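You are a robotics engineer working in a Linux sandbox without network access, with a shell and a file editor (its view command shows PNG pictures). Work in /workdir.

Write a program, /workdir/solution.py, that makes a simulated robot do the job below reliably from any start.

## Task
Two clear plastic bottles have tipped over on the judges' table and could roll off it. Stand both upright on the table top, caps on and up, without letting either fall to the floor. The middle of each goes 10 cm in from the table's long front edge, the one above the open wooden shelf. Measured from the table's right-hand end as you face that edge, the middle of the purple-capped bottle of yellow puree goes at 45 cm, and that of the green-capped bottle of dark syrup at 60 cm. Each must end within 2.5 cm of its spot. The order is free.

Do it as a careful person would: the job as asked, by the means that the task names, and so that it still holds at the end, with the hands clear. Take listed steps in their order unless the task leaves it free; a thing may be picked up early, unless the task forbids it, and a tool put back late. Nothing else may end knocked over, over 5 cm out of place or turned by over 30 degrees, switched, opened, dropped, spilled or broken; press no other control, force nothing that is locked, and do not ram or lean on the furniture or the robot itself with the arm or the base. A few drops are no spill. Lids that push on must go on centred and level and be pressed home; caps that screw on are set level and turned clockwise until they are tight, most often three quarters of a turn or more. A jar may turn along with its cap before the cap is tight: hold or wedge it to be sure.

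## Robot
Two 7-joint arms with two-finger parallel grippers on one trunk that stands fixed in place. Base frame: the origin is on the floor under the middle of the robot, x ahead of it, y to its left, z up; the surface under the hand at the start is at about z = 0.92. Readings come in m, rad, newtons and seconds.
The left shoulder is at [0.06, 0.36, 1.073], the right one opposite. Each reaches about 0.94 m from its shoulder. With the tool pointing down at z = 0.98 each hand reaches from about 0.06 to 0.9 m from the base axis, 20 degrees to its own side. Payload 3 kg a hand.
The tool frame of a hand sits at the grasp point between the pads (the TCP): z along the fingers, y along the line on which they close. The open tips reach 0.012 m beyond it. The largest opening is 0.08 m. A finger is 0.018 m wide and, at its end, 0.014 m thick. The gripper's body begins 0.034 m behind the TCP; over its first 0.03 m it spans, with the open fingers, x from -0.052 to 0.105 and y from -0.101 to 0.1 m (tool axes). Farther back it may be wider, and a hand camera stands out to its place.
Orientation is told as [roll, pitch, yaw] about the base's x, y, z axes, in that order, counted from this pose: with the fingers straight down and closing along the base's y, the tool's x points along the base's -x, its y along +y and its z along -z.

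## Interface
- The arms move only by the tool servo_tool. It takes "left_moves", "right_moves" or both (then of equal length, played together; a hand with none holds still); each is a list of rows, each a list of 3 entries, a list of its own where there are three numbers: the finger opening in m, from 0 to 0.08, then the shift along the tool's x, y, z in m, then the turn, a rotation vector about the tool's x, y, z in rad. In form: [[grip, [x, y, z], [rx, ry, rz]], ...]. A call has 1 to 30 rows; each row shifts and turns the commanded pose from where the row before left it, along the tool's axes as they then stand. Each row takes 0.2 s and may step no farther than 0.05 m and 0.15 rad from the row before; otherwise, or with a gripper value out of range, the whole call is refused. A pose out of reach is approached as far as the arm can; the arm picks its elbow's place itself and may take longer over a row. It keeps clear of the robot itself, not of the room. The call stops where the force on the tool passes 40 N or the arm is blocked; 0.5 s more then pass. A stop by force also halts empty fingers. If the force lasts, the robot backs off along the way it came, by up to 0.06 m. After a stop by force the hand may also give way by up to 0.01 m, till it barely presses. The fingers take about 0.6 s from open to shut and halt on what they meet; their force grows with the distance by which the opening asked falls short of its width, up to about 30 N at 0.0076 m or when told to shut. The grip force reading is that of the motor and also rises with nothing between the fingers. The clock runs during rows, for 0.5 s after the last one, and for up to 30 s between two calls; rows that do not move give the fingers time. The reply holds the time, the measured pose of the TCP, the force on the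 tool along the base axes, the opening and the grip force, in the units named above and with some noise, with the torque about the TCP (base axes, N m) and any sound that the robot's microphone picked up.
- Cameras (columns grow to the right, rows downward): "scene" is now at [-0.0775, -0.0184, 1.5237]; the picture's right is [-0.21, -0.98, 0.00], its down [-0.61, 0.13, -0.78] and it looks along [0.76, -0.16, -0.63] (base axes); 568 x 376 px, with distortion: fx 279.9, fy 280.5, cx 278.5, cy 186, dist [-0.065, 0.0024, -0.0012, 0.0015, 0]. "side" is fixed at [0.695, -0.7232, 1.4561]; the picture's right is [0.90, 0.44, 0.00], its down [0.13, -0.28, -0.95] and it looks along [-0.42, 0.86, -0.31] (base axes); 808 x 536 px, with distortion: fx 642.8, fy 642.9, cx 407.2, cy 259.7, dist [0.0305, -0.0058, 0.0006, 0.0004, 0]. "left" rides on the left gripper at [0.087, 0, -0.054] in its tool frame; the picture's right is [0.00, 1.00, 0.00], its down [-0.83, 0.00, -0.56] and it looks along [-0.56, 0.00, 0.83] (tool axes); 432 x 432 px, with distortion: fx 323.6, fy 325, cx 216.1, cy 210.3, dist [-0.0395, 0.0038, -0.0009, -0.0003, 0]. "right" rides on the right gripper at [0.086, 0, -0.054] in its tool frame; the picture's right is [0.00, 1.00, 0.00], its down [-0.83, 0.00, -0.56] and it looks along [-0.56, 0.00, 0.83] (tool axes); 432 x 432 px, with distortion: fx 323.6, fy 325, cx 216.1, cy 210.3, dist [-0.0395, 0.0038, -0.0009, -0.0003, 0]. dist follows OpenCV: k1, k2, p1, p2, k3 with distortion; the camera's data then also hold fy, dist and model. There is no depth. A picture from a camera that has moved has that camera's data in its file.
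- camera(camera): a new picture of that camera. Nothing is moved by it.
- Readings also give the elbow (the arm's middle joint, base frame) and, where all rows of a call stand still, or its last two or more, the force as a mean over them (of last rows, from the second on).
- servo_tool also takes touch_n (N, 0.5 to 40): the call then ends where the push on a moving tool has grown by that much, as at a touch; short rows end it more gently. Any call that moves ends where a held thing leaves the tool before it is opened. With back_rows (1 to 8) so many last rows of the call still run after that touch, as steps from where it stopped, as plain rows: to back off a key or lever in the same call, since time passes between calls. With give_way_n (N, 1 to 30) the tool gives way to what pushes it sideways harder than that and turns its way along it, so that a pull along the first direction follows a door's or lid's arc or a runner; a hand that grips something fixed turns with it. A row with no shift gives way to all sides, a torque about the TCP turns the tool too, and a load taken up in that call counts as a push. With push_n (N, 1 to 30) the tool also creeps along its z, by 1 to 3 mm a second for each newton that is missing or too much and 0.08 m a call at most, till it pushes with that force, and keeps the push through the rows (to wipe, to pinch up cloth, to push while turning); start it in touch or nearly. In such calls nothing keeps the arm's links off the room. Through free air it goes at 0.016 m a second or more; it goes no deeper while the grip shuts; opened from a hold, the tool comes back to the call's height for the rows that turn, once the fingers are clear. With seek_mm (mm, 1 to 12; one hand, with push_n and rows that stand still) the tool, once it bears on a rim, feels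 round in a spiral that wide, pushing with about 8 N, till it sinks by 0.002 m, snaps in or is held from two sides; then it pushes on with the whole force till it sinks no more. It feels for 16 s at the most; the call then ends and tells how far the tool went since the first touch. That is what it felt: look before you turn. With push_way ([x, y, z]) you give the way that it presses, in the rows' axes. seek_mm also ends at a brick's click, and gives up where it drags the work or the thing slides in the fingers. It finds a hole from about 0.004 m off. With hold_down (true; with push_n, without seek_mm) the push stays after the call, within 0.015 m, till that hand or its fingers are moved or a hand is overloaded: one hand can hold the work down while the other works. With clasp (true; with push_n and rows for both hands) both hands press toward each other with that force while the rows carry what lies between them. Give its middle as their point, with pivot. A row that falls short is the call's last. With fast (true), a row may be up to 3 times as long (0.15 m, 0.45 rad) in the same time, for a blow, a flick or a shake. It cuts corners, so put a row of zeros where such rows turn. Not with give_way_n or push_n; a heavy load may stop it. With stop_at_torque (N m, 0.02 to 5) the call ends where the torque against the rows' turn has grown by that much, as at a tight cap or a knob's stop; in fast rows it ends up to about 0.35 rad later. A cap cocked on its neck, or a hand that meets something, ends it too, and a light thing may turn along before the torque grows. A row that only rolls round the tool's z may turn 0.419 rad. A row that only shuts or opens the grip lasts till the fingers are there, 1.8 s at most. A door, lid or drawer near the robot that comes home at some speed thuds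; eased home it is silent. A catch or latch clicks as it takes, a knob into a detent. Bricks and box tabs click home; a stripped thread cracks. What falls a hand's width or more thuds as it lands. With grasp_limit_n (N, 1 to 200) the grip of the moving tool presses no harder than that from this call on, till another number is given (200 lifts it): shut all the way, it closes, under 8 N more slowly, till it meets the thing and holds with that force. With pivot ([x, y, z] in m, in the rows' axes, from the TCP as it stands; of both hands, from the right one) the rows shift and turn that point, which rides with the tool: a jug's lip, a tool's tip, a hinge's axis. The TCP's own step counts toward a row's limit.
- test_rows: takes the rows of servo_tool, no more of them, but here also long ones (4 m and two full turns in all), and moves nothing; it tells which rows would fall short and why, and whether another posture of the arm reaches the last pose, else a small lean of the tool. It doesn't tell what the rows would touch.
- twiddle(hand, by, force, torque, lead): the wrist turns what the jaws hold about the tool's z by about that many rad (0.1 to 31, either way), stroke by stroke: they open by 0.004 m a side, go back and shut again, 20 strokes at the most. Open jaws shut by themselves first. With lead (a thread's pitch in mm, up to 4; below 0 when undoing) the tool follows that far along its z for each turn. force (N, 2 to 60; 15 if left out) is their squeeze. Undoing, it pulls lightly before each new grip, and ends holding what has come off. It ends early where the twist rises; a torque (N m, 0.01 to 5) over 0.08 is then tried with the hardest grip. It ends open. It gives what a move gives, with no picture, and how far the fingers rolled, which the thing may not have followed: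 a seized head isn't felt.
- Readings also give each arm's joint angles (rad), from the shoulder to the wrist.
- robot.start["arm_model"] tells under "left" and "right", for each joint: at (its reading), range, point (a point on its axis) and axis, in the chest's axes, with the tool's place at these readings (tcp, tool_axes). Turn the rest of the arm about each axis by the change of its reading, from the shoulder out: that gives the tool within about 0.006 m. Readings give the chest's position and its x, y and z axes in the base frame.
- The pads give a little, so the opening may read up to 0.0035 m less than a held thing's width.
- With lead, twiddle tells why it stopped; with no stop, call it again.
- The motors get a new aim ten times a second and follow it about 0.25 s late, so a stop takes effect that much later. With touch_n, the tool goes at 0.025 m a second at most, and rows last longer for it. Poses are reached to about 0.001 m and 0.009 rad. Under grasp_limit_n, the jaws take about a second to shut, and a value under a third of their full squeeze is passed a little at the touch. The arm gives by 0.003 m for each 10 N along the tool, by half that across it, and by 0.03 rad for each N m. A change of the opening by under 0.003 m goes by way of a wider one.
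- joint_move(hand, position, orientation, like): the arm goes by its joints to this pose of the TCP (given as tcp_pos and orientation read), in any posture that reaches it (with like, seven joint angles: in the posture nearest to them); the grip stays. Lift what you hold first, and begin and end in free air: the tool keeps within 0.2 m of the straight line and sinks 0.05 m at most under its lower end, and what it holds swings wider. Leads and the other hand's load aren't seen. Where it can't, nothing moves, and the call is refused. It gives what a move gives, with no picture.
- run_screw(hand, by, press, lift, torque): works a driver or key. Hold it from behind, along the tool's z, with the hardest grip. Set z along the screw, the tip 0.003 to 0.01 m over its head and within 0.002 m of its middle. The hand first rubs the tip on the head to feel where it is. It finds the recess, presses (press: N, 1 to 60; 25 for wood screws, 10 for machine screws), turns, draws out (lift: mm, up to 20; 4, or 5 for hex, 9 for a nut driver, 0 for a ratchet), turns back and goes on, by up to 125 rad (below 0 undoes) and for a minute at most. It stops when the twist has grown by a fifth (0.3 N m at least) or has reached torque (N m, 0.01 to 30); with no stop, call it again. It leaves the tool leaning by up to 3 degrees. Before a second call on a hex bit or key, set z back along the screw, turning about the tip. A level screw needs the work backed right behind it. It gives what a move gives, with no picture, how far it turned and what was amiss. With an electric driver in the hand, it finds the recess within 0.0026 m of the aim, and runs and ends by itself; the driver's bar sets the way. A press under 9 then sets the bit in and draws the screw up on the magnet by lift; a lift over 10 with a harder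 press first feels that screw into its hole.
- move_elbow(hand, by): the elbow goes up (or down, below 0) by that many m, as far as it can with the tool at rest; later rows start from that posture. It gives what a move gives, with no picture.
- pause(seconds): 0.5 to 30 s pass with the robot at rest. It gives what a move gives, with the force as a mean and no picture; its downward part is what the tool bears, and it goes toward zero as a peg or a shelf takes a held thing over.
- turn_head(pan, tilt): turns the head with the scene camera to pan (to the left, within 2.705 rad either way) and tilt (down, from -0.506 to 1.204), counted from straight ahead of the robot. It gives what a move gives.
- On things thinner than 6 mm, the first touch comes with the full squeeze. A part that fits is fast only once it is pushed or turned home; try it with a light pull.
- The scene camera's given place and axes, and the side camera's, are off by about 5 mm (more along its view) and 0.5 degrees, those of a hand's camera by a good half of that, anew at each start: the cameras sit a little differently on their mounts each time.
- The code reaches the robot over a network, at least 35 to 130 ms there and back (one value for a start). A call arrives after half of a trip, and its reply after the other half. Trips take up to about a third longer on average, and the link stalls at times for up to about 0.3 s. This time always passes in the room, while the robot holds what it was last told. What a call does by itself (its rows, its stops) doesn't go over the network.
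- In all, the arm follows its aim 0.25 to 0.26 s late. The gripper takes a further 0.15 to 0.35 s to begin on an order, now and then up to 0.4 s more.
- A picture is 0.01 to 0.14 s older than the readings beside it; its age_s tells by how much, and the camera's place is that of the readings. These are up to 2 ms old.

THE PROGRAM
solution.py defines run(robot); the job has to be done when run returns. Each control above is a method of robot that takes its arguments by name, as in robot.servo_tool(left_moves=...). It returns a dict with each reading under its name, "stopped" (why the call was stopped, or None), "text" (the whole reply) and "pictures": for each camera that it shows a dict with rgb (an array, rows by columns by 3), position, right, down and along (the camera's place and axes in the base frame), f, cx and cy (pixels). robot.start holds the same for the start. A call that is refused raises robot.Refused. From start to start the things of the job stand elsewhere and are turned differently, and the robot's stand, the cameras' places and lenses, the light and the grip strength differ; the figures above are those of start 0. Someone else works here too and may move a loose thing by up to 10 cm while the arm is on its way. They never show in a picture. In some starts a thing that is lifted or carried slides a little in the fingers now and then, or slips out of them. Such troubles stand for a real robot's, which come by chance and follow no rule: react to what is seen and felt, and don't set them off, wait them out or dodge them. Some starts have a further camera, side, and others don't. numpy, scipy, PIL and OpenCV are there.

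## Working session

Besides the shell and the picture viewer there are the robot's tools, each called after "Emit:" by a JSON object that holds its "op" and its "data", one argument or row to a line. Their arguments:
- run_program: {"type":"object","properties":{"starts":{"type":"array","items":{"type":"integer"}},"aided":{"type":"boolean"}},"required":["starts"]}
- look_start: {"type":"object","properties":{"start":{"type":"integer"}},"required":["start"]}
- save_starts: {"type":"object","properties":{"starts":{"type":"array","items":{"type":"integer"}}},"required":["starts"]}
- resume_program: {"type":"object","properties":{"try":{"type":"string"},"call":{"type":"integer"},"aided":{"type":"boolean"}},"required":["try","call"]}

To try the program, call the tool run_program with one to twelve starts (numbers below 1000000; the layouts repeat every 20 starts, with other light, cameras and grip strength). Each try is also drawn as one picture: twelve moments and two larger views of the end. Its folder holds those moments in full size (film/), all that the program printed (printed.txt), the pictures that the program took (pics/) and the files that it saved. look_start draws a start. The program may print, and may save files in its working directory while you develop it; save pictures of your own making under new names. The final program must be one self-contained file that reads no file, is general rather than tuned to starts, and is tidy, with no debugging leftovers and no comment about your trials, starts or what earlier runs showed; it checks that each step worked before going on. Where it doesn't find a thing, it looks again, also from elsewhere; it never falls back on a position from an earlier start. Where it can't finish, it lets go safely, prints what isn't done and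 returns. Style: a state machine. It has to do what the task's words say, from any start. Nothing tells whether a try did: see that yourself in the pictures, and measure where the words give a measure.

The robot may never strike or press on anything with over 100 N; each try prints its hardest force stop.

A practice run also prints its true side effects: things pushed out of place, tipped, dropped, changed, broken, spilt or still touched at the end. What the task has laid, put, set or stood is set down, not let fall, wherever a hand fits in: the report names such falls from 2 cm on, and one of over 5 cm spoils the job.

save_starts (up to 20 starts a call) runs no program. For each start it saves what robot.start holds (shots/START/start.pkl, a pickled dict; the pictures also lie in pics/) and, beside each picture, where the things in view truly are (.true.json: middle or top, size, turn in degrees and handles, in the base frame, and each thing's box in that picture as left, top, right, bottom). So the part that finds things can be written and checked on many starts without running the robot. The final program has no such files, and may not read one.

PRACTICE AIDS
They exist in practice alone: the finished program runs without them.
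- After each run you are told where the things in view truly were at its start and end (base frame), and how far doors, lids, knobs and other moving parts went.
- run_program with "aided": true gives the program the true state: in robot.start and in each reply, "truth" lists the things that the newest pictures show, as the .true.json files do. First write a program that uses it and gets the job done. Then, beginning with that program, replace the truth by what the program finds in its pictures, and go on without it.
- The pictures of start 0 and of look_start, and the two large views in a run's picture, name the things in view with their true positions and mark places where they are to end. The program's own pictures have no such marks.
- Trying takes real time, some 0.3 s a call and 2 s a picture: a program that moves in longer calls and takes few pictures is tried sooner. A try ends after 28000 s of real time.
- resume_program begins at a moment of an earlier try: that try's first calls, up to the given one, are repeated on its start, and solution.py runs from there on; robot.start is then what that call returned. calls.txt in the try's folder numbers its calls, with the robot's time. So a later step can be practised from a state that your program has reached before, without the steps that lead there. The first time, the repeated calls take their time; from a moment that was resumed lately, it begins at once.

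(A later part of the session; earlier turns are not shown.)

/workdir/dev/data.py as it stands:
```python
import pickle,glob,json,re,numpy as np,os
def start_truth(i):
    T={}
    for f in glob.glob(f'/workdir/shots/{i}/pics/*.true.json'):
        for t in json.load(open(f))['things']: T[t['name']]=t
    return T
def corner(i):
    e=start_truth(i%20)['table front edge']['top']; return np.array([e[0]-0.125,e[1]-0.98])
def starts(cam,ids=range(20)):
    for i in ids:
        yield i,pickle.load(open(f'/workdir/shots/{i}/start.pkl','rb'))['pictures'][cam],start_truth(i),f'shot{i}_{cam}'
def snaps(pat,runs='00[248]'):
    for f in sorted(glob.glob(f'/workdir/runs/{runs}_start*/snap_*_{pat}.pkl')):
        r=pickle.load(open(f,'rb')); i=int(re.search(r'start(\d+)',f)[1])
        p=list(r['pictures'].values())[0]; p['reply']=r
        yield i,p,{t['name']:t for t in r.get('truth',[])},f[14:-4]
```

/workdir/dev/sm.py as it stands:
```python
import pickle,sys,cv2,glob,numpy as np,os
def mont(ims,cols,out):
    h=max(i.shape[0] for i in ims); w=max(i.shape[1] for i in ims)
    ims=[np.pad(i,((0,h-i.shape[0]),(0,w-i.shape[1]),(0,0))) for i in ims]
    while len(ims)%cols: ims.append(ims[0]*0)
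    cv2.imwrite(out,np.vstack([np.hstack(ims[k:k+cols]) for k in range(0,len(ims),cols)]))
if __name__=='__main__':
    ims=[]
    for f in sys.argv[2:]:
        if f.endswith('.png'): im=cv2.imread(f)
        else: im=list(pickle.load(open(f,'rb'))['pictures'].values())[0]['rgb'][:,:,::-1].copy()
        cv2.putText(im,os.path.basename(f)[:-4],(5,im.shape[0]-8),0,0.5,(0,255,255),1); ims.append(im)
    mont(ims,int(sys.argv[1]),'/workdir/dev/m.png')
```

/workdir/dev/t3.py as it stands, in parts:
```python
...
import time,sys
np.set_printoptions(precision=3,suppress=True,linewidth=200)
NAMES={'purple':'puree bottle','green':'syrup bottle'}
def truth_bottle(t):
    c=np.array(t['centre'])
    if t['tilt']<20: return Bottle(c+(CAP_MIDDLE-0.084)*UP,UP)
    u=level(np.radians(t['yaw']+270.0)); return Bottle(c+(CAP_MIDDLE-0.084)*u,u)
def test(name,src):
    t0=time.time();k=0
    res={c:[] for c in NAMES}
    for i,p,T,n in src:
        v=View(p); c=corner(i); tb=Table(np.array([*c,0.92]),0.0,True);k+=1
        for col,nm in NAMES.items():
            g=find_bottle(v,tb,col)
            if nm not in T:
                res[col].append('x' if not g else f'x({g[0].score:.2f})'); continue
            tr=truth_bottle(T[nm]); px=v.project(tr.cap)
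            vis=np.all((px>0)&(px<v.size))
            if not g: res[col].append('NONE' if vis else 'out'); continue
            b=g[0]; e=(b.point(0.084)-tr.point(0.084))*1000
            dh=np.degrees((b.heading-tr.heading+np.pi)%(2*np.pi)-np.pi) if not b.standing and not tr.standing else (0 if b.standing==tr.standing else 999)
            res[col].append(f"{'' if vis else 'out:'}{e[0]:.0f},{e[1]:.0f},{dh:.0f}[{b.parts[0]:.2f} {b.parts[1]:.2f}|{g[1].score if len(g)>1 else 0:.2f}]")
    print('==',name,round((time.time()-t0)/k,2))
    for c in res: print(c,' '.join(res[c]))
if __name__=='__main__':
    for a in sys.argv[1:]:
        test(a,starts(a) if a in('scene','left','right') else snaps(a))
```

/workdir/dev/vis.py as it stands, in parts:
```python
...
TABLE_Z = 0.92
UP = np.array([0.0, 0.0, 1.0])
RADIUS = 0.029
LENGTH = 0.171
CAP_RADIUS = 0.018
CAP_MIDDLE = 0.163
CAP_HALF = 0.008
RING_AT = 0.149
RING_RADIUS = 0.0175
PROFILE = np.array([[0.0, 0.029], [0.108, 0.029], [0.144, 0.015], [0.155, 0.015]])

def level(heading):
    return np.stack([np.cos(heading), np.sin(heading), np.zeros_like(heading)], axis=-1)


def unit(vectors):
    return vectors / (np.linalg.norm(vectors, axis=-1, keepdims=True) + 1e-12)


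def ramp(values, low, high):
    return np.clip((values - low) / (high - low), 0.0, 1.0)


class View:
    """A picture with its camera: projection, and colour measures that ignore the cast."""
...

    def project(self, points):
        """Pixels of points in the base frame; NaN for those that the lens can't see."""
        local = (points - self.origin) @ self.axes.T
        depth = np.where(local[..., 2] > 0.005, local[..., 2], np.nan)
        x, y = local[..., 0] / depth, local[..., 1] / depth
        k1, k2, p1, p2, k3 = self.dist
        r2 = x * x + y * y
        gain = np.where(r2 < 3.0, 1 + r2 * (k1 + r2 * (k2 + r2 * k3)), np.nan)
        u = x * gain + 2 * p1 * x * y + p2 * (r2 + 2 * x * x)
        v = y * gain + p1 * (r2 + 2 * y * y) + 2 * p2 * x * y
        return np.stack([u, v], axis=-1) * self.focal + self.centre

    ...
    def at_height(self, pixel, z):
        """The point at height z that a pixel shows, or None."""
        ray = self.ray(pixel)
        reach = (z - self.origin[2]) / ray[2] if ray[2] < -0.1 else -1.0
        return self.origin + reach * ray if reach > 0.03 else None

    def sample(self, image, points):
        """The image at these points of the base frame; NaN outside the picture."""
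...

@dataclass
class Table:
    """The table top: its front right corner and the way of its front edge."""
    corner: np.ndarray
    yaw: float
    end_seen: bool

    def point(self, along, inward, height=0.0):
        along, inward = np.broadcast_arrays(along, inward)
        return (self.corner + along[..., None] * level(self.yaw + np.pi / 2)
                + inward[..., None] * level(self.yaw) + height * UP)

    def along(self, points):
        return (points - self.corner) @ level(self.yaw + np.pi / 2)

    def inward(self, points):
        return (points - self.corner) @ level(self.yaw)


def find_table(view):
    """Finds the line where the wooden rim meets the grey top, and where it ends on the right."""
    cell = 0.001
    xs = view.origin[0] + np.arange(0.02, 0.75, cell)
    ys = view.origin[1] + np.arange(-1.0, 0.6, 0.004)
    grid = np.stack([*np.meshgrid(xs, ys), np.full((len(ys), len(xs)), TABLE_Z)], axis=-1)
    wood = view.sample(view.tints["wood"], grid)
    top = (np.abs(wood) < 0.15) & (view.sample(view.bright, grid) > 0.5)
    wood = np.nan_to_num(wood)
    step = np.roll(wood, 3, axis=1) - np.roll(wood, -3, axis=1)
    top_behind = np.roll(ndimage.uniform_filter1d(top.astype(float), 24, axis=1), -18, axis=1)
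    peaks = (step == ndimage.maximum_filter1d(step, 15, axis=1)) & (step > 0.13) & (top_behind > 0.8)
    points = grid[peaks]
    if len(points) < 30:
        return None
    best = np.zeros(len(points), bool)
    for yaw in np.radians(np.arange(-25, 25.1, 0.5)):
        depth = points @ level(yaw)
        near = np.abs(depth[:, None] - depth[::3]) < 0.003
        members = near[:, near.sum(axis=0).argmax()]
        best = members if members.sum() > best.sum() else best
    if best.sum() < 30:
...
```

View /workdir/dev/m.png

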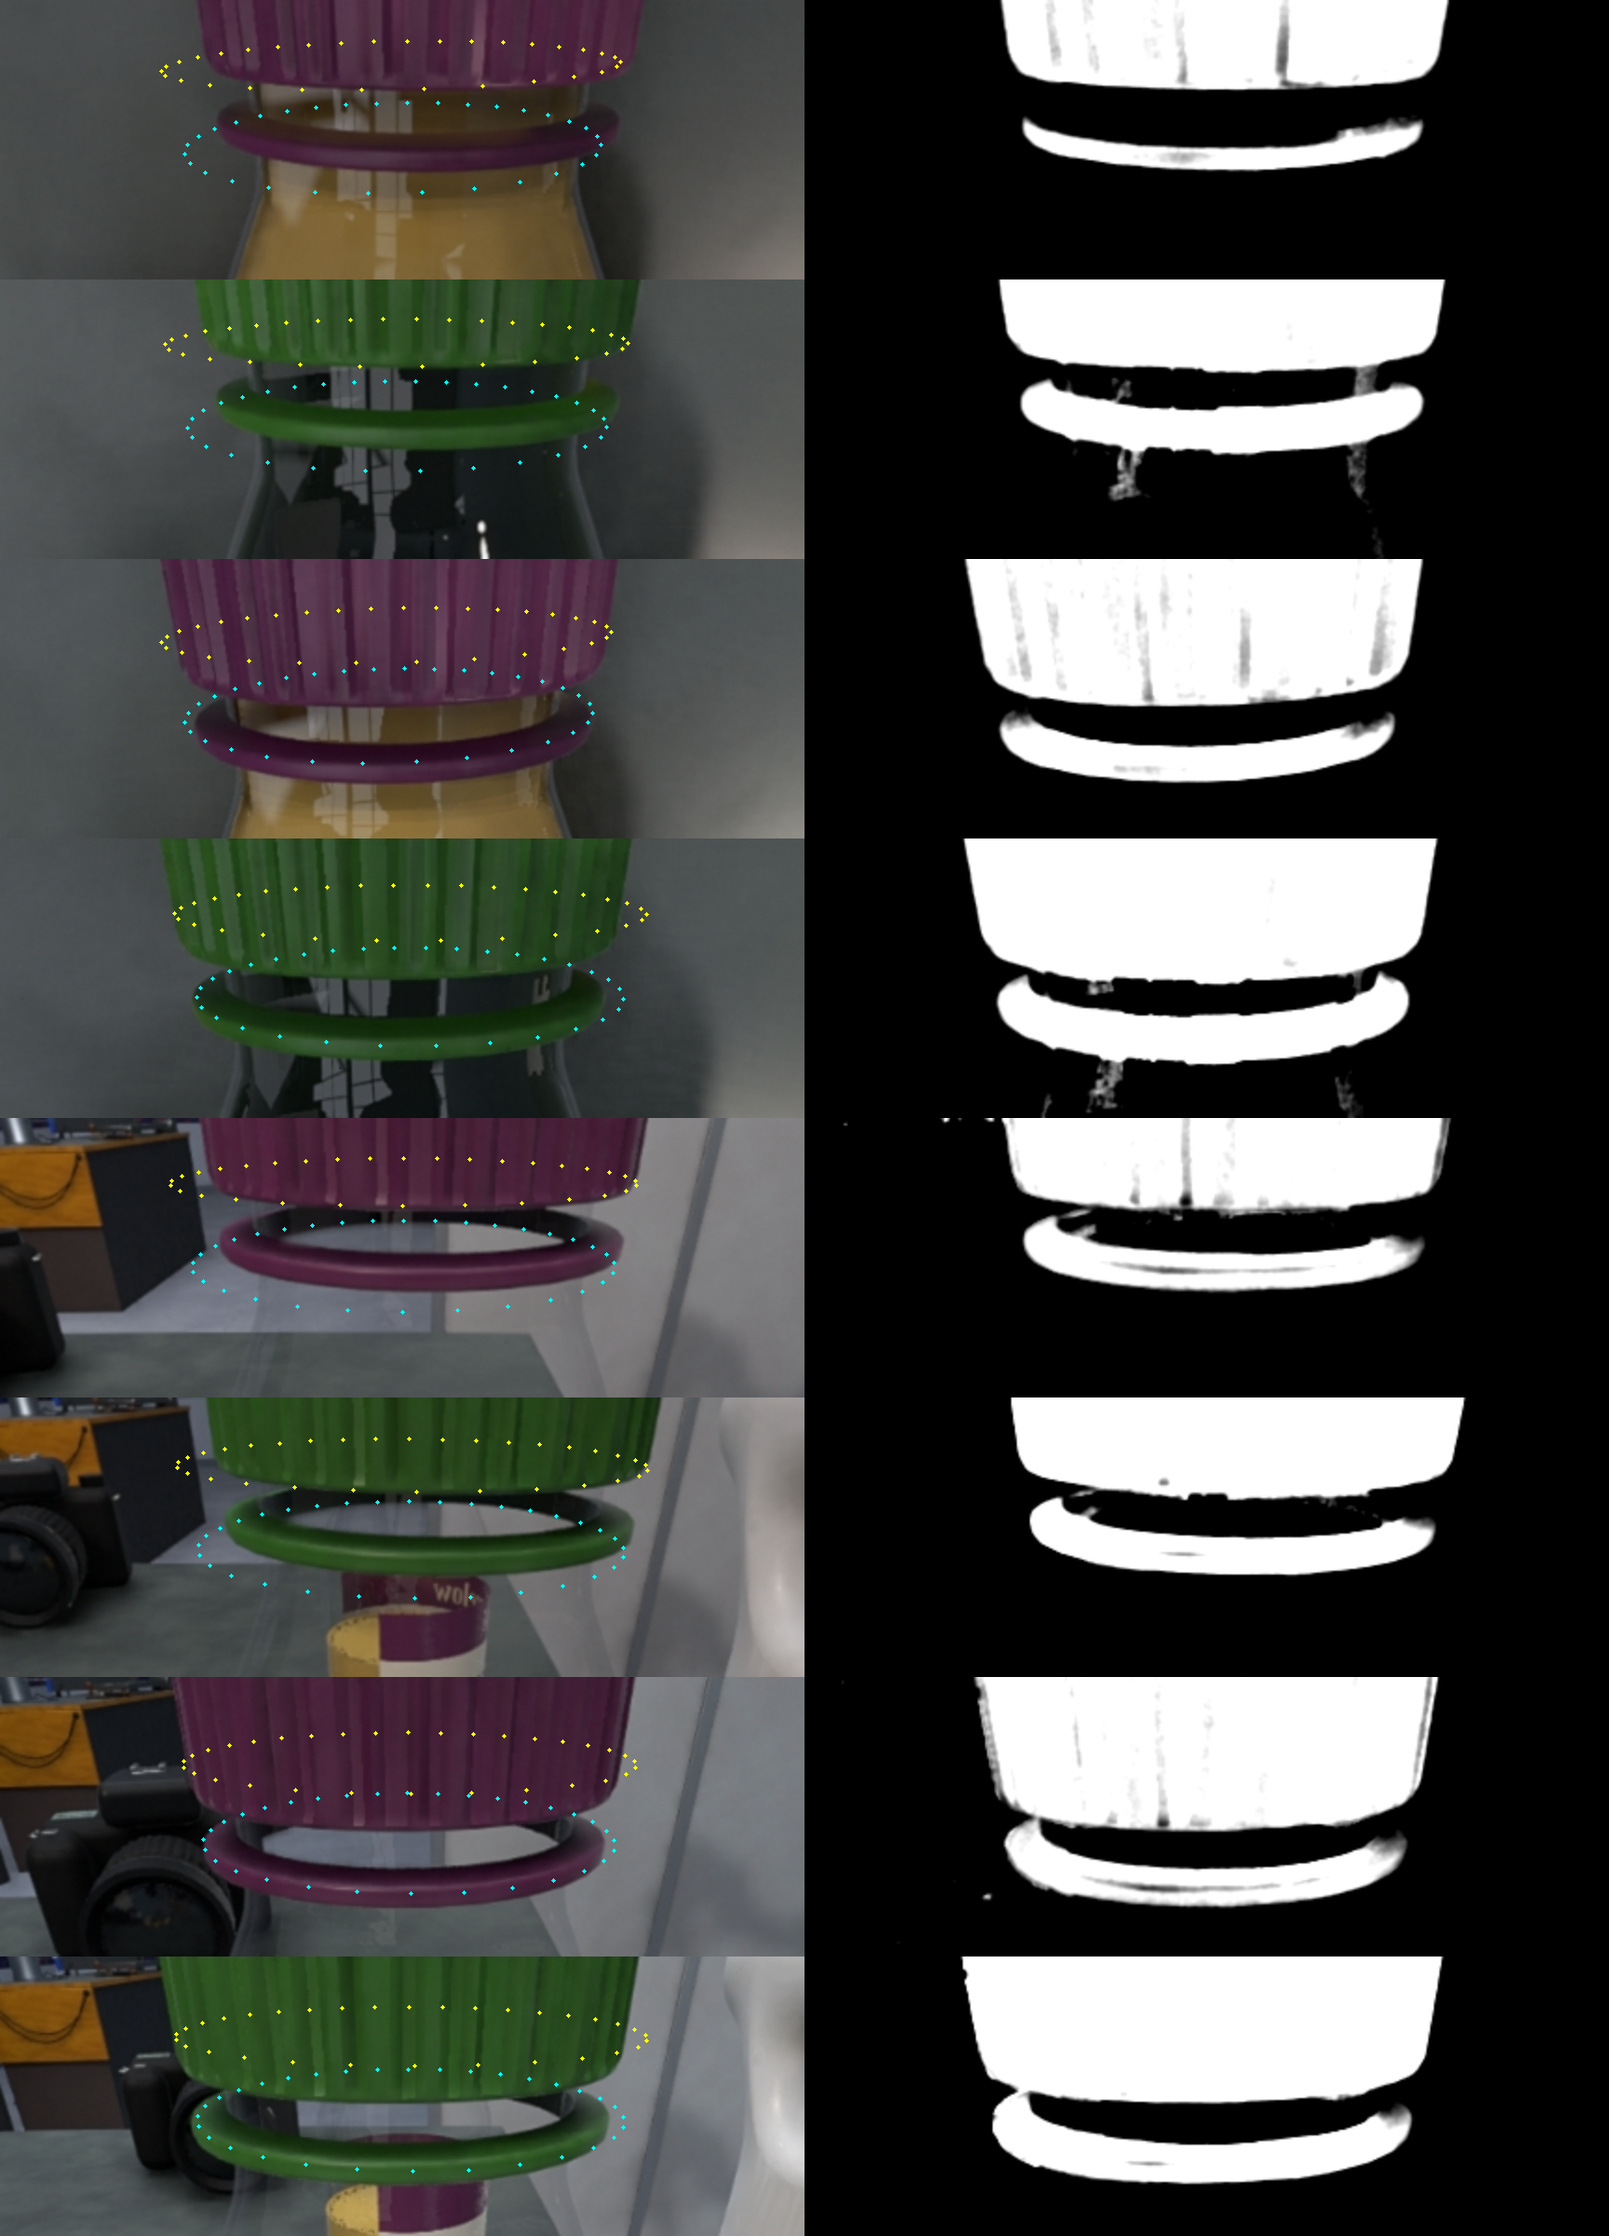

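```bash
cd /workdir/dev; python3 - <<'E'
s=open('vis.py').read()
i=s.index('@dataclass\nclass Bottle')
s=s[:i]+'''@dataclass
class Bottle:
    """Where a bottle is: the middle of its foot, and the way from there to its cap."""
    foot: np.ndarray
    axis: np.ndarray

    @classmethod
    def below_cap(cls, cap, axis):
        return cls(cap - CAP_MIDDLE * axis, axis)

    @property
    def standing(self):
        return self.axis[2] > 0.7

    @property
    def heading(self):
        return np.arctan2(self.axis[1], self.axis[0])

    def point(self, height):
        return self.foot + np.multiply.outer(height, self.axis)

    def offset_from(self, other):
        """How far the foot or the cap is from that of another pose, at most."""
        ends = np.array([0.0, LENGTH])
        return np.linalg.norm(self.point(ends) - other.point(ends), axis=1).max()


def cap_match(view, mask, bottle):
    """Overlap (0 to 1) of the coloured pixels near the cap with the cap's expected outline."""
    first = unit(np.cross(bottle.axis, [0.3, 0.2, 0.6]))
    angles = np.linspace(0, 2 * np.pi, 32, endpoint=False)[:, None]
    circle = CAP_RADIUS * (np.cos(angles) * first + np.sin(angles) * np.cross(bottle.axis, first))
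    pixels = view.project(np.vstack([bottle.point(end) + circle for end in (CAP_FROM, LENGTH)]))
    if not view.shows(pixels).all():
        return 0.0
    width = np.ptp(pixels, axis=0).max()
    low = np.maximum(pixels.min(axis=0) - 0.3 * width, 0).astype(int)
    high = np.minimum(pixels.max(axis=0) + 0.3 * width + 1, view.size).astype(int)
    hull = cv2.convexHull(pixels.astype(np.float32))[:, 0]
    inward = unit((np.roll(hull, -1, axis=0) - hull)[:, ::-1] * [-1, 1])
    where = np.stack(np.meshgrid(np.arange(low[0], high[0]), np.arange(low[1], high[1])), axis=-1)
    depth = (where @ inward.T - (hull * inward).sum(axis=1)).min(axis=2)
    inside = ramp(depth, -0.5, 0.5)
    seen = mask[low[1]:high[1], low[0]:high[0]] * (depth > -0.25 * width)
    common = (inside * seen).sum()
    return float(common / (inside.sum() + seen.sum() - common + 1e-9))


def body_match(view, likeness, cap, axes):
    """For each axis, how well the filled part of a bottle behind this cap stands out."""
    heights = np.linspace(0.012, FILLED_TO if axes[0, 2] > 0.7 else 0.140, 33)
    radii = np.interp(heights, *PROFILE.T)[:, None]
    spine = cap + (heights - CAP_MIDDLE)[:, None] * axes[:, None]
    side = unit(np.cross(axes[:, None], spine - view.origin))

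    def strip(image, offset):
        return view.sample(image, spine + offset * side)

    inner = [strip(likeness, share * radii) for share in (-0.8, -0.4, 0.0, 0.4, 0.8)]
    outer = [strip(likeness, sign * (radii + gap)) for sign in (-1, 1) for gap in (0.003, 0.008)]
    stands_out = np.nan_to_num(np.mean(inner, axis=0) - np.mean(outer, axis=0)).mean(axis=1)
    sharp = 0.0
    for sign in (-1, 1):
        within, beside = (strip(view.rgb, sign * (radii + gap)) for gap in (-0.003, 0.001))
        step = np.linalg.norm(within - beside, axis=-1) / np.linalg.norm(within + beside + 0.2, axis=-1)
        sharp = sharp + np.nan_to_num(np.minimum(step / 0.25, 1.0)).mean(axis=1) / 2
    return 0.6 * stands_out + 0.4 * sharp


def find_bottle(view, table, colour):
    """The best fitting pose, lying or standing, of the bottle with this cap colour, or None."""
    mask = view.mask(colour)
    filling = view.mask("yellow") if colour == "purple" else ramp(view.bright, 0.8, 0.5)
    likeness = np.maximum.reduce([mask, filling, ramp(view.rgb.min(axis=2), 1.3, 1.7)])

    def refined(guess):
        def moved(change):
            axis = UP if guess.standing else level(guess.heading + 10 * change[2])
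            return Bottle.below_cap(guess.point(CAP_MIDDLE) + [change[0], change[1], 0.0], axis)

        def misfit(change):
            bottle = moved(change)
            body = body_match(view, likeness, bottle.point(CAP_MIDDLE), bottle.axis[None])[0]
            return -0.6 * cap_match(view, mask, bottle) - 0.4 * body

        simplex = np.vstack([np.zeros(3), 0.003 * np.eye(3)])
        result = optimize.minimize(misfit, simplex[0], method="Nelder-Mead",
                                   options={"initial_simplex": simplex, "xatol": 2e-4, "fatol": 2e-3})
        b=moved(result.x); b.parts=(cap_match(view, mask, b),body_match(view, likeness, b.point(CAP_MIDDLE), b.axis[None])[0]); b.score=-result.fun
        return -result.fun, b

    fits = []
    blobs, count = ndimage.label(ndimage.binary_opening(mask > 0.5, np.ones((3, 3))))
    for index in range(1, count + 1):
        pixel = np.argwhere(blobs == index).mean(axis=0)[::-1]
        for height, axes in ((CAP_MIDDLE, UP[None]), (RADIUS, level(np.radians(np.arange(0, 360, 3.0))))):
            cap = view.at_height(pixel, TABLE_Z + height)
            if cap is None or not (-0.1 < table.inward(cap) < 0.45 and table.along(cap) > -0.1):
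                continue
            guess = Bottle.below_cap(cap, axes[body_match(view, likeness, cap, axes).argmax()])
            if cap_match(view, mask, guess) > 0.35:
                fits.append(refined(guess))
    return [b for s,b in sorted(fits,key=lambda f:-f[0])]


def find_neck(view, colour, expected):
    """From close by: the expected pose, shifted till cap and neck ring fit the picture, or None."""
    toward = view.origin - expected.point(RING_AT)
    toward -= (toward @ expected.axis) * expected.axis
    frame = np.array([expected.axis, unit(np.cross(expected.axis, toward)), unit(toward)])
    flank = np.arccos(CAP_RADIUS / max(np.linalg.norm(toward), 2 * CAP_RADIUS))

    def arc(heights, radius, angles):
        return [[height, radius * np.sin(angle), radius * np.cos(angle)]
                for height in heights for angle in angles]

    front, on_cap = np.radians(np.linspace(-45, 45, 8)), np.linspace(0.1555, 0.159, 4)
    coloured = arc([RING_AT], 0.0163, front) + arc(on_cap, 0.0164, [-flank, flank])
    plain = arc([RING_AT - 0.002], 0.0172, front) + arc(on_cap, 0.0186, [-flank, flank])
    steps = np.meshgrid(np.arange(-30, 16.0), np.arange(-16, 17.0), np.arange(-16, 11.0, 2))
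    shifts = 0.001 * np.stack(steps, axis=-1).reshape(-1, 1, 3)
    mask = view.mask(colour)
    samples = [view.sample(mask, expected.foot + (shifts + points) @ frame) for points in (coloured, plain)]
    scores = np.nan_to_num(samples[0] - samples[1]).mean(axis=1)
    best = scores > scores.max() - 0.05
    b=Bottle(expected.foot + shifts[best].mean(axis=(0, 1)) @ frame, expected.axis); b.score=scores.max(); b.sd=shifts[best].std(axis=(0,1))
    return b
'''
s=s.replace('''CAP_HALF = 0.008
RING_AT = 0.149
RING_RADIUS = 0.0175
''','''CAP_FROM = 0.151
RING_AT = 0.1495
FILLED_TO = 0.095
''').replace('CAP_RADIUS = 0.018','CAP_RADIUS = 0.0176')
s=s.replace('''    def project(self, points):''','''    def mask(self, tint):
        return ramp(self.tints[tint], 0.10, 0.24)

    def shows(self, pixels):
        return ((pixels >= 0) & (pixels <= self.size - 1)).all(axis=-1)

    def project(self, points):''')
open('vis.py','w').write(s)
s=open('t3.py').read()
s=s.replace('Bottle(c+(CAP_MIDDLE-0.084)*UP,UP)','Bottle(c-0.084*UP,UP)').replace('Bottle(c+(CAP_MIDDLE-0.084)*u,u)','Bottle(c-0.084*u,u)').replace('tr.cap','tr.point(CAP_MIDDLE)')
i=s.index('def test')
s=s[:i]+'''def test(name,src):
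    t0=time.time();k=0
    res={c:dict(ok=[],bad=[],miss=0) for c in NAMES}
    for i,p,T,n in src:
        v=View(p); c=corner(i); tb=Table(np.array([*c,0.92]),0.0,True);k+=1
        for col,nm in NAMES.items():
            g=find_bottle(v,tb,col); R=res[col]
            if nm not in T:
                R['bad']+=[(b.score,*b.parts) for b in g]; continue
            tr=truth_bottle(T[nm]); px=v.project(tr.point(CAP_MIDDLE))
            vis=np.all((px>25)&(px<v.size-25))
            good=[b for b in g if b.offset_from(tr)<0.03]
            R['bad']+=[(b.score,*b.parts) for b in g if b.offset_from(tr)>=0.03]
            if good:
                b=good[0]; e=(b.point(0.084)-tr.point(0.084))*1000
                dh=np.degrees((b.heading-tr.heading+np.pi)%(2*np.pi)-np.pi) if not b.standing else 0
                R['ok'].append((b.score,*b.parts,e[0],e[1],dh,b is g[0]))
            elif vis: R['miss']+=1
    print('==',name,round((time.time()-t0)/k,2))
    for c,R in res.items():
        ok=np.array(R['ok']).reshape(-1,7); bad=np.array(R['bad']).reshape(-1,3)
        print(c,len(ok),'miss',R['miss'],*(('first',int(ok[:,6].sum()),'min',ok[:,:3].min(0),'mean',ok[:,:6].mean(0),'maxerr',np.abs(ok[:,3:6]).max(0)) if len(ok) else ()),'| bad',len(bad),bad[bad[:,0].argmax()] if len(bad) else '')
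if __name__=='__main__':
    for a in sys.argv[1:]:
        test(a,starts(a) if a in('scene','left','right') else snaps(a))
'''
open('t3.py','w').write(s)
E
sed -i 's/precision=3/precision=2/' t3.py
cat > t5.py <<'E'
from data import *
from vis import *
from t3 import truth_bottle,NAMES
import time
for pat in ('shut_left','open_left','mid_left'):
  out=[];wrong=[];t=time.time()
  for i,p,T,n in snaps(pat):
    k=int(re.search(r'snap_(\d+)',n)[1]); col='purple' if k<8 else 'green'
    if 'start0/' in n: continue
    v=View(p); tr=truth_bottle(T[NAMES[col]])
    b=find_neck(v,col,tr)
    toward=unit(v.origin-tr.point(RING_AT)); toward=unit(toward-(toward@tr.axis)*tr.axis); F=np.array([tr.axis,np.cross(tr.axis,toward),toward])
    out.append([*(F@(b.foot-tr.foot)*1000),b.score,*b.sd*1000])
    wrong.append(find_neck(v,'green' if col=='purple' else 'purple',tr).score)
  out=np.array(out); print(pat,(time.time()-t)/len(out)/2,'mean',out.mean(0),'sd',out.std(0),'min',out.min(0),'max',out.max(0),'wrong',max(wrong),sep='\n  ')
E
(python3 t3.py high_left mid_left left right > o1.txt &  python3 t3.py scene end_scene back_left > o2.txt; wait); cat o1.txt o2.txt; python3 t5.py
```

```text
== high_left 0.52
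purple 20 miss 0 first 20 min [0.73 0.62 0.88] mean [ 0.77  0.67  0.91 -1.97 -0.26  0.39] maxerr [7.28 4.07 1.05] | bad 0 
green 40 miss 0 first 40 min [0.74 0.87 0.48] mean [ 0.78  0.9   0.59 -0.76  1.13  0.54] maxerr [6.64 7.03 2.61] | bad 2 [0.31 0.35 0.25]
== mid_left 0.6
purple 20 miss 0 first 20 min [0.79 0.7  0.9 ] mean [ 0.81  0.73  0.93 -0.56  0.16  0.38] maxerr [5.24 3.01 0.93] | bad 0 
green 20 miss 0 first 20 min [0.81 0.88 0.66] mean [ 0.83  0.9   0.72 -0.73  1.99  0.99] maxerr [5.87 5.39 1.85] | bad 0 
== left 0.89
purple 10 miss 0 first 10 min [0.69 0.59 0.81] mean [ 0.72  0.62  0.86 -4.7   0.74  0.45] maxerr [8.98 5.66 1.22] | bad 12 [0.52 0.58 0.44]
green 12 miss 0 first 12 min [0.69 0.82 0.43] mean [ 0.75  0.87  0.56 -0.52  1.1   0.35] maxerr [4.51 6.22 1.09] | bad 11 [0.44 0.48 0.39]
== right 0.58
purple 12 miss 0 first 12 min [0.7  0.55 0.87] mean [ 0.72  0.61  0.9  -3.77 -0.79  0.75] maxerr [6.9  6.39 1.48] | bad 3 [0.46 0.47 0.44]
green 7 miss 0 first 7 min [0.69 0.86 0.42] mean [ 0.72  0.88  0.47  0.24 -2.6  -0.58] maxerr [2.77 8.43 1.39] | bad 6 [0.29 0.47 0.04]
== scene 0.84
purple 20 miss 0 first 20 min [0.59 0.55 0.64] mean [ 0.66  0.61  0.72 -3.11 -0.2   0.24] maxerr [13.13 18.26  0.75] | bad 10 [0.25 0.41 0.01]
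green 20 miss 0 first 20 min [0.66 0.84 0.39] mean [ 0.7   0.86  0.46 -0.02  1.34  0.47] maxerr [12.96 16.01  3.46] | bad 20 [0.42 0.68 0.02]
== end_scene 1.09
purple 18 miss 0 first 16 min [0.56 0.72 0.28] mean [0.61 0.8  0.33 1.43 0.08 0.  ] maxerr [12.29 16.63  0.  ] | bad 18 [0.59 0.77 0.33]
green 19 miss 0 first 19 min [0.59 0.74 0.35] mean [0.65 0.78 0.46 2.3  1.29 0.  ] maxerr [13.54 15.95  0.  ] | bad 37 [0.54 0.53 0.56]
== back_left 1.19
purple 38 miss 0 first 38 min [0.7  0.84 0.47] mean [ 0.79  0.91  0.6  -0.25 -2.55  0.  ] maxerr [ 4.31 16.61  0.  ] | bad 38 [0.52 0.53 0.49]
green 20 miss 0 first 20 min [0.82 0.85 0.75] mean [ 0.85  0.89  0.79 -0.17 -0.76  0.  ] maxerr [3.95 5.89 0.  ] | bad 21 [0.54 0.54 0.53]
shut_left
  0.2559003673101726
  mean
  [ 1.23  1.59 -3.92  0.81  0.42  1.64  2.25]
  sd
  [1.85 2.04 5.39 0.17 0.36 1.68 2.05]
  min
  [ -2.   -3.  -15.4   0.5   0.    0.    0. ]
  max
  [5.65 6.73 4.67 1.   1.22 4.91 6.88]
  wrong
  0.0
open_left
  0.23906266061883225
  mean
  [ 1.34 -0.14 -3.94  0.81  0.51  1.67  2.35]
  sd
  [1.79 1.74 4.91 0.18 0.4  1.73 2.23]
  min
  [ -2.    -3.45 -14.32   0.5    0.     0.     0.  ]
  max
  [5.9  2.86 3.33 1.   1.41 5.92 6.84]
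  wrong
  0.25
mid_left
  0.21743583051781906
  mean
  [6.76 0.1  5.97 0.97 0.96 0.13 2.34]
  sd
  [3.55 1.36 2.13 0.02 0.4  0.21 0.74]
  min
  [ 0.86 -3.    0.91  0.93  0.47  0.    0.94]
  max
  [14.17  3.    9.33  1.    2.57  0.5   3.82]
  wrong
  0.0
```

```bash
cd /workdir/dev; python3 - <<'E'
s=open('vis.py').read()
s=s.replace('CAP_FROM = 0.151','CAP_FROM = 0.154').replace('RING_AT = 0.1495','RING_AT = 0.151').replace('CAP_RADIUS = 0.0176','CAP_RADIUS = 0.0178')
a=s.index('    front, on_cap'); b=s.index('    steps = np.meshgrid')
s=s[:a]+'''    front, flanks = np.radians(np.linspace(-45, 45, 8)), [-flank, flank]
    on_cap, on_ring = [0.1565, 0.1575], [RING_AT - 0.0003, RING_AT]
    coloured = arc([RING_AT], 0.0163, front) + arc(on_cap, 0.0160, flanks) + arc(on_ring, 0.0155, flanks)
    plain = arc([RING_AT - 0.002], 0.0172, front) + arc(on_cap, 0.0182, flanks) + arc(on_ring, 0.0177, flanks)
'''+s[b:]
open('vis.py','w').write(s)
E
python3 t5.py > o2.txt & python3 t3.py high_left mid_left; wait; cat o2.txt | tr -d '\n' | sed 's/\(shut\|open\|mid\)_left/\n&/g'
```

```text
== high_left 0.69
purple 20 miss 0 first 20 min [0.77 0.7  0.88] mean [ 0.82  0.75  0.91 -1.81 -0.27  0.37] maxerr [7.18 4.03 1.07] | bad 0 
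green 40 miss 0 first 40 min [0.71 0.79 0.46] mean [ 0.74  0.84  0.58 -0.25  1.22  0.57] maxerr [6.52 7.27 2.48] | bad 0 
== mid_left 0.82
purple 20 miss 0 first 20 min [0.82 0.74 0.9 ] mean [ 0.83  0.76  0.94 -1.07  0.19  0.38] maxerr [6.57 3.09 1.09] | bad 3 [0.4  0.38 0.44]
green 20 miss 0 first 20 min [0.76 0.8  0.66] mean [ 0.78  0.83  0.72 -0.71  1.99  0.97] maxerr [6.08 5.52 1.73] | bad 1 [0.34 0.38 0.27]

shut_left  0.2717399095234118  mean  [1.42 1.07 3.26 0.91 0.57 0.27 1.02]  sd  [2.26 1.35 2.51 0.1  0.73 0.29 0.78]  min  [-2.4  -2.5  -2.    0.71  0.    0.    0.  ]  max  [6.56 4.   7.   1.   2.8  1.36 3.58]  wrong  0.0
open_left  0.26173585339596395  mean  [1.13 0.17 2.23 0.91 0.56 0.37 1.28]  sd  [2.32 1.32 2.77 0.1  0.76 0.65 1.44]  min  [-2.5  -2.5  -3.    0.71  0.    0.    0.  ]  max  [5.75 3.   7.   1.   2.97 3.39 7.04]  wrong  0.31463057
mid_left  0.27829317670119436  mean  [5.95 0.09 8.15 0.94 0.71 0.15 1.54]  sd  [3.71 1.36 1.96 0.03 0.57 0.26 1.44]  min  [-0.29 -3.   -1.25  0.84  0.    0.    0.  ]  max  [14.33  3.   10.    0.98  2.77  1.17  9.  ]  wrong  0.0
```

```bash
cd /workdir/dev; python3 - <<'E'
s=open('vis.py').read()
a=s.index('    front, flanks'); b=s.index('    best = scores >')
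s=s[:a]+'''    front, flanks = np.radians(np.linspace(-45, 45, 6)), [-flank, flank]
    on_cap, on_ring = [RING_AT + 0.0058], RING_AT + np.array([-0.0003, 0.0])
    coloured = arc([RING_AT], 0.0169, front) + arc(on_cap, 0.0167, flanks) + arc(on_ring, 0.0162, flanks)
    plain = (arc(RING_AT - np.array([0.002, 0.0045]), 0.0178, front[::2])
             + arc(on_cap, 0.0189, flanks) + arc(on_ring, 0.0184, flanks))
    steps = np.meshgrid(np.arange(-30, 16.0), np.arange(-16, 17.0), np.arange(-16, 11.0, 2))
    shifts = 0.001 * np.stack(steps, axis=-1).reshape(-1, 1, 3)
    mask = view.mask(colour)
    hits, misses = (np.nan_to_num(view.sample(mask, expected.foot + (shifts + points) @ frame), nan=0.5)
                    for points in (coloured, plain))
    scores = hits.mean(axis=1) - misses.mean(axis=1)
'''+s[b:]
open('vis.py','w').write(s)
E
python3 t5.py | tr -d '\n' | sed 's/\(shut\|open\|mid\)_left/\n&/g'
```

```text
shut_left  0.22945174104289004  mean  [0.91 1.   1.   0.95 0.37 0.3  0.97]  sd  [2.24 1.46 2.57 0.07 0.37 0.38 0.94]  min  [-3.   -2.8  -5.17  0.8   0.    0.    0.  ]  max  [6.25 3.67 4.   1.   1.8  2.18 5.13]  wrong  0.33333334
open_left  0.16789055811731438  mean  [0.64 0.18 0.61 0.94 0.23 0.2  0.92]  sd  [2.44 1.35 2.93 0.07 0.25 0.24 0.68]  min  [-3.33 -3.   -6.    0.81  0.    0.    0.  ]  max  [5.67 3.   5.33 1.   0.68 0.63 2.39]  wrong  0.35370144
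mid_left  0.1846673708213003  mean  [4.81 0.18 3.83 0.95 1.06 0.11 2.53]  sd  [4.07 1.37 2.71 0.04 0.54 0.19 0.89]  min  [-2.   -3.   -0.67  0.86  0.    0.    0.  ]  max  [14.    3.    9.    1.    3.57  0.5   4.42]  wrong  0.0
```

```bash
cd /workdir/dev; cat > t6.py <<'E'
from data import *
from vis import *
from sm import mont
ims=[]
for k,(i,p,T,n) in enumerate(snaps('corner_right')):
    if k%5: continue
    v=View(p); c=corner(i); tb=find_table(v)
    S=6; x0,y0=100,40
    im=cv2.resize(p['rgb'][y0:y0+60,x0:x0+130,::-1],None,fx=S,fy=S,interpolation=cv2.INTER_CUBIC)
    for t,col in ((Table(np.array([*c,0.92]),0.0,True),(0,255,255)),(tb,(255,255,0))):
        for q in v.project(np.vstack([t.point(np.arange(0,0.2,0.02),0.0),t.point(0.0,np.arange(0,0.06,0.02))])):
            cv2.circle(im,tuple(((q-[x0,y0]+0.5)*S).astype(int)),2,col,-1)
    ims.append(im)
mont(ims,2,'m.png')
E
python3 t6.py
```

```text
(no output)
```

View /workdir/dev/m.png

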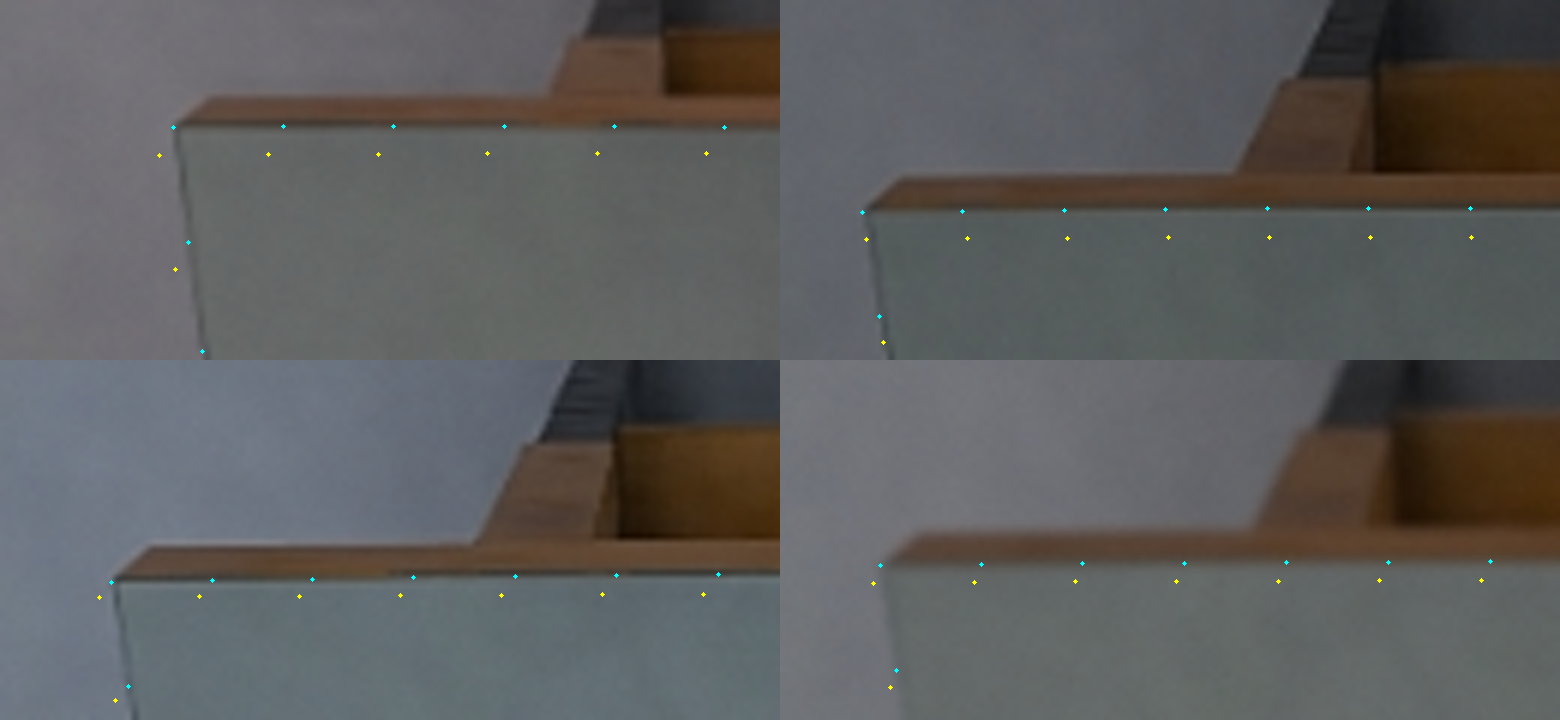

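```bash
cd /workdir; ls start0/pics; cat start0/pics/000_right.json | head -c 1500; python3 -c "
import cv2
a=cv2.imread('start0/pics/000_right.png'); b=cv2.imread('start0/pics/000_scene.png'); print(a.shape,b.shape)
import sys; sys.path.insert(0,'dev'); from sm import mont
mont([cv2.resize(b,None,fx=2,fy=2),cv2.resize(a,None,fx=1.74,fy=1.74)],2,'dev/m.png')"
```

```text
000_left.json
000_left.png
000_right.json
000_right.png
000_scene.json
000_scene.png
000_side.json
000_side.png
{"position": [0.3335, -0.2448, 1.4713], "right": [0.0002, 1.0, 0.0013], "down": [0.8274, -0.0008, 0.5617], "along": [0.5617, 0.001, -0.8274], "f": 323.6, "cx": 216.1, "cy": 210.3, "fy": 325.0, "dist": [-0.0395, 0.0038, -0.0009, -0.0003, 0], "model": "radial", "age_s": 0.035}(432, 432, 3) (376, 568, 3)
```

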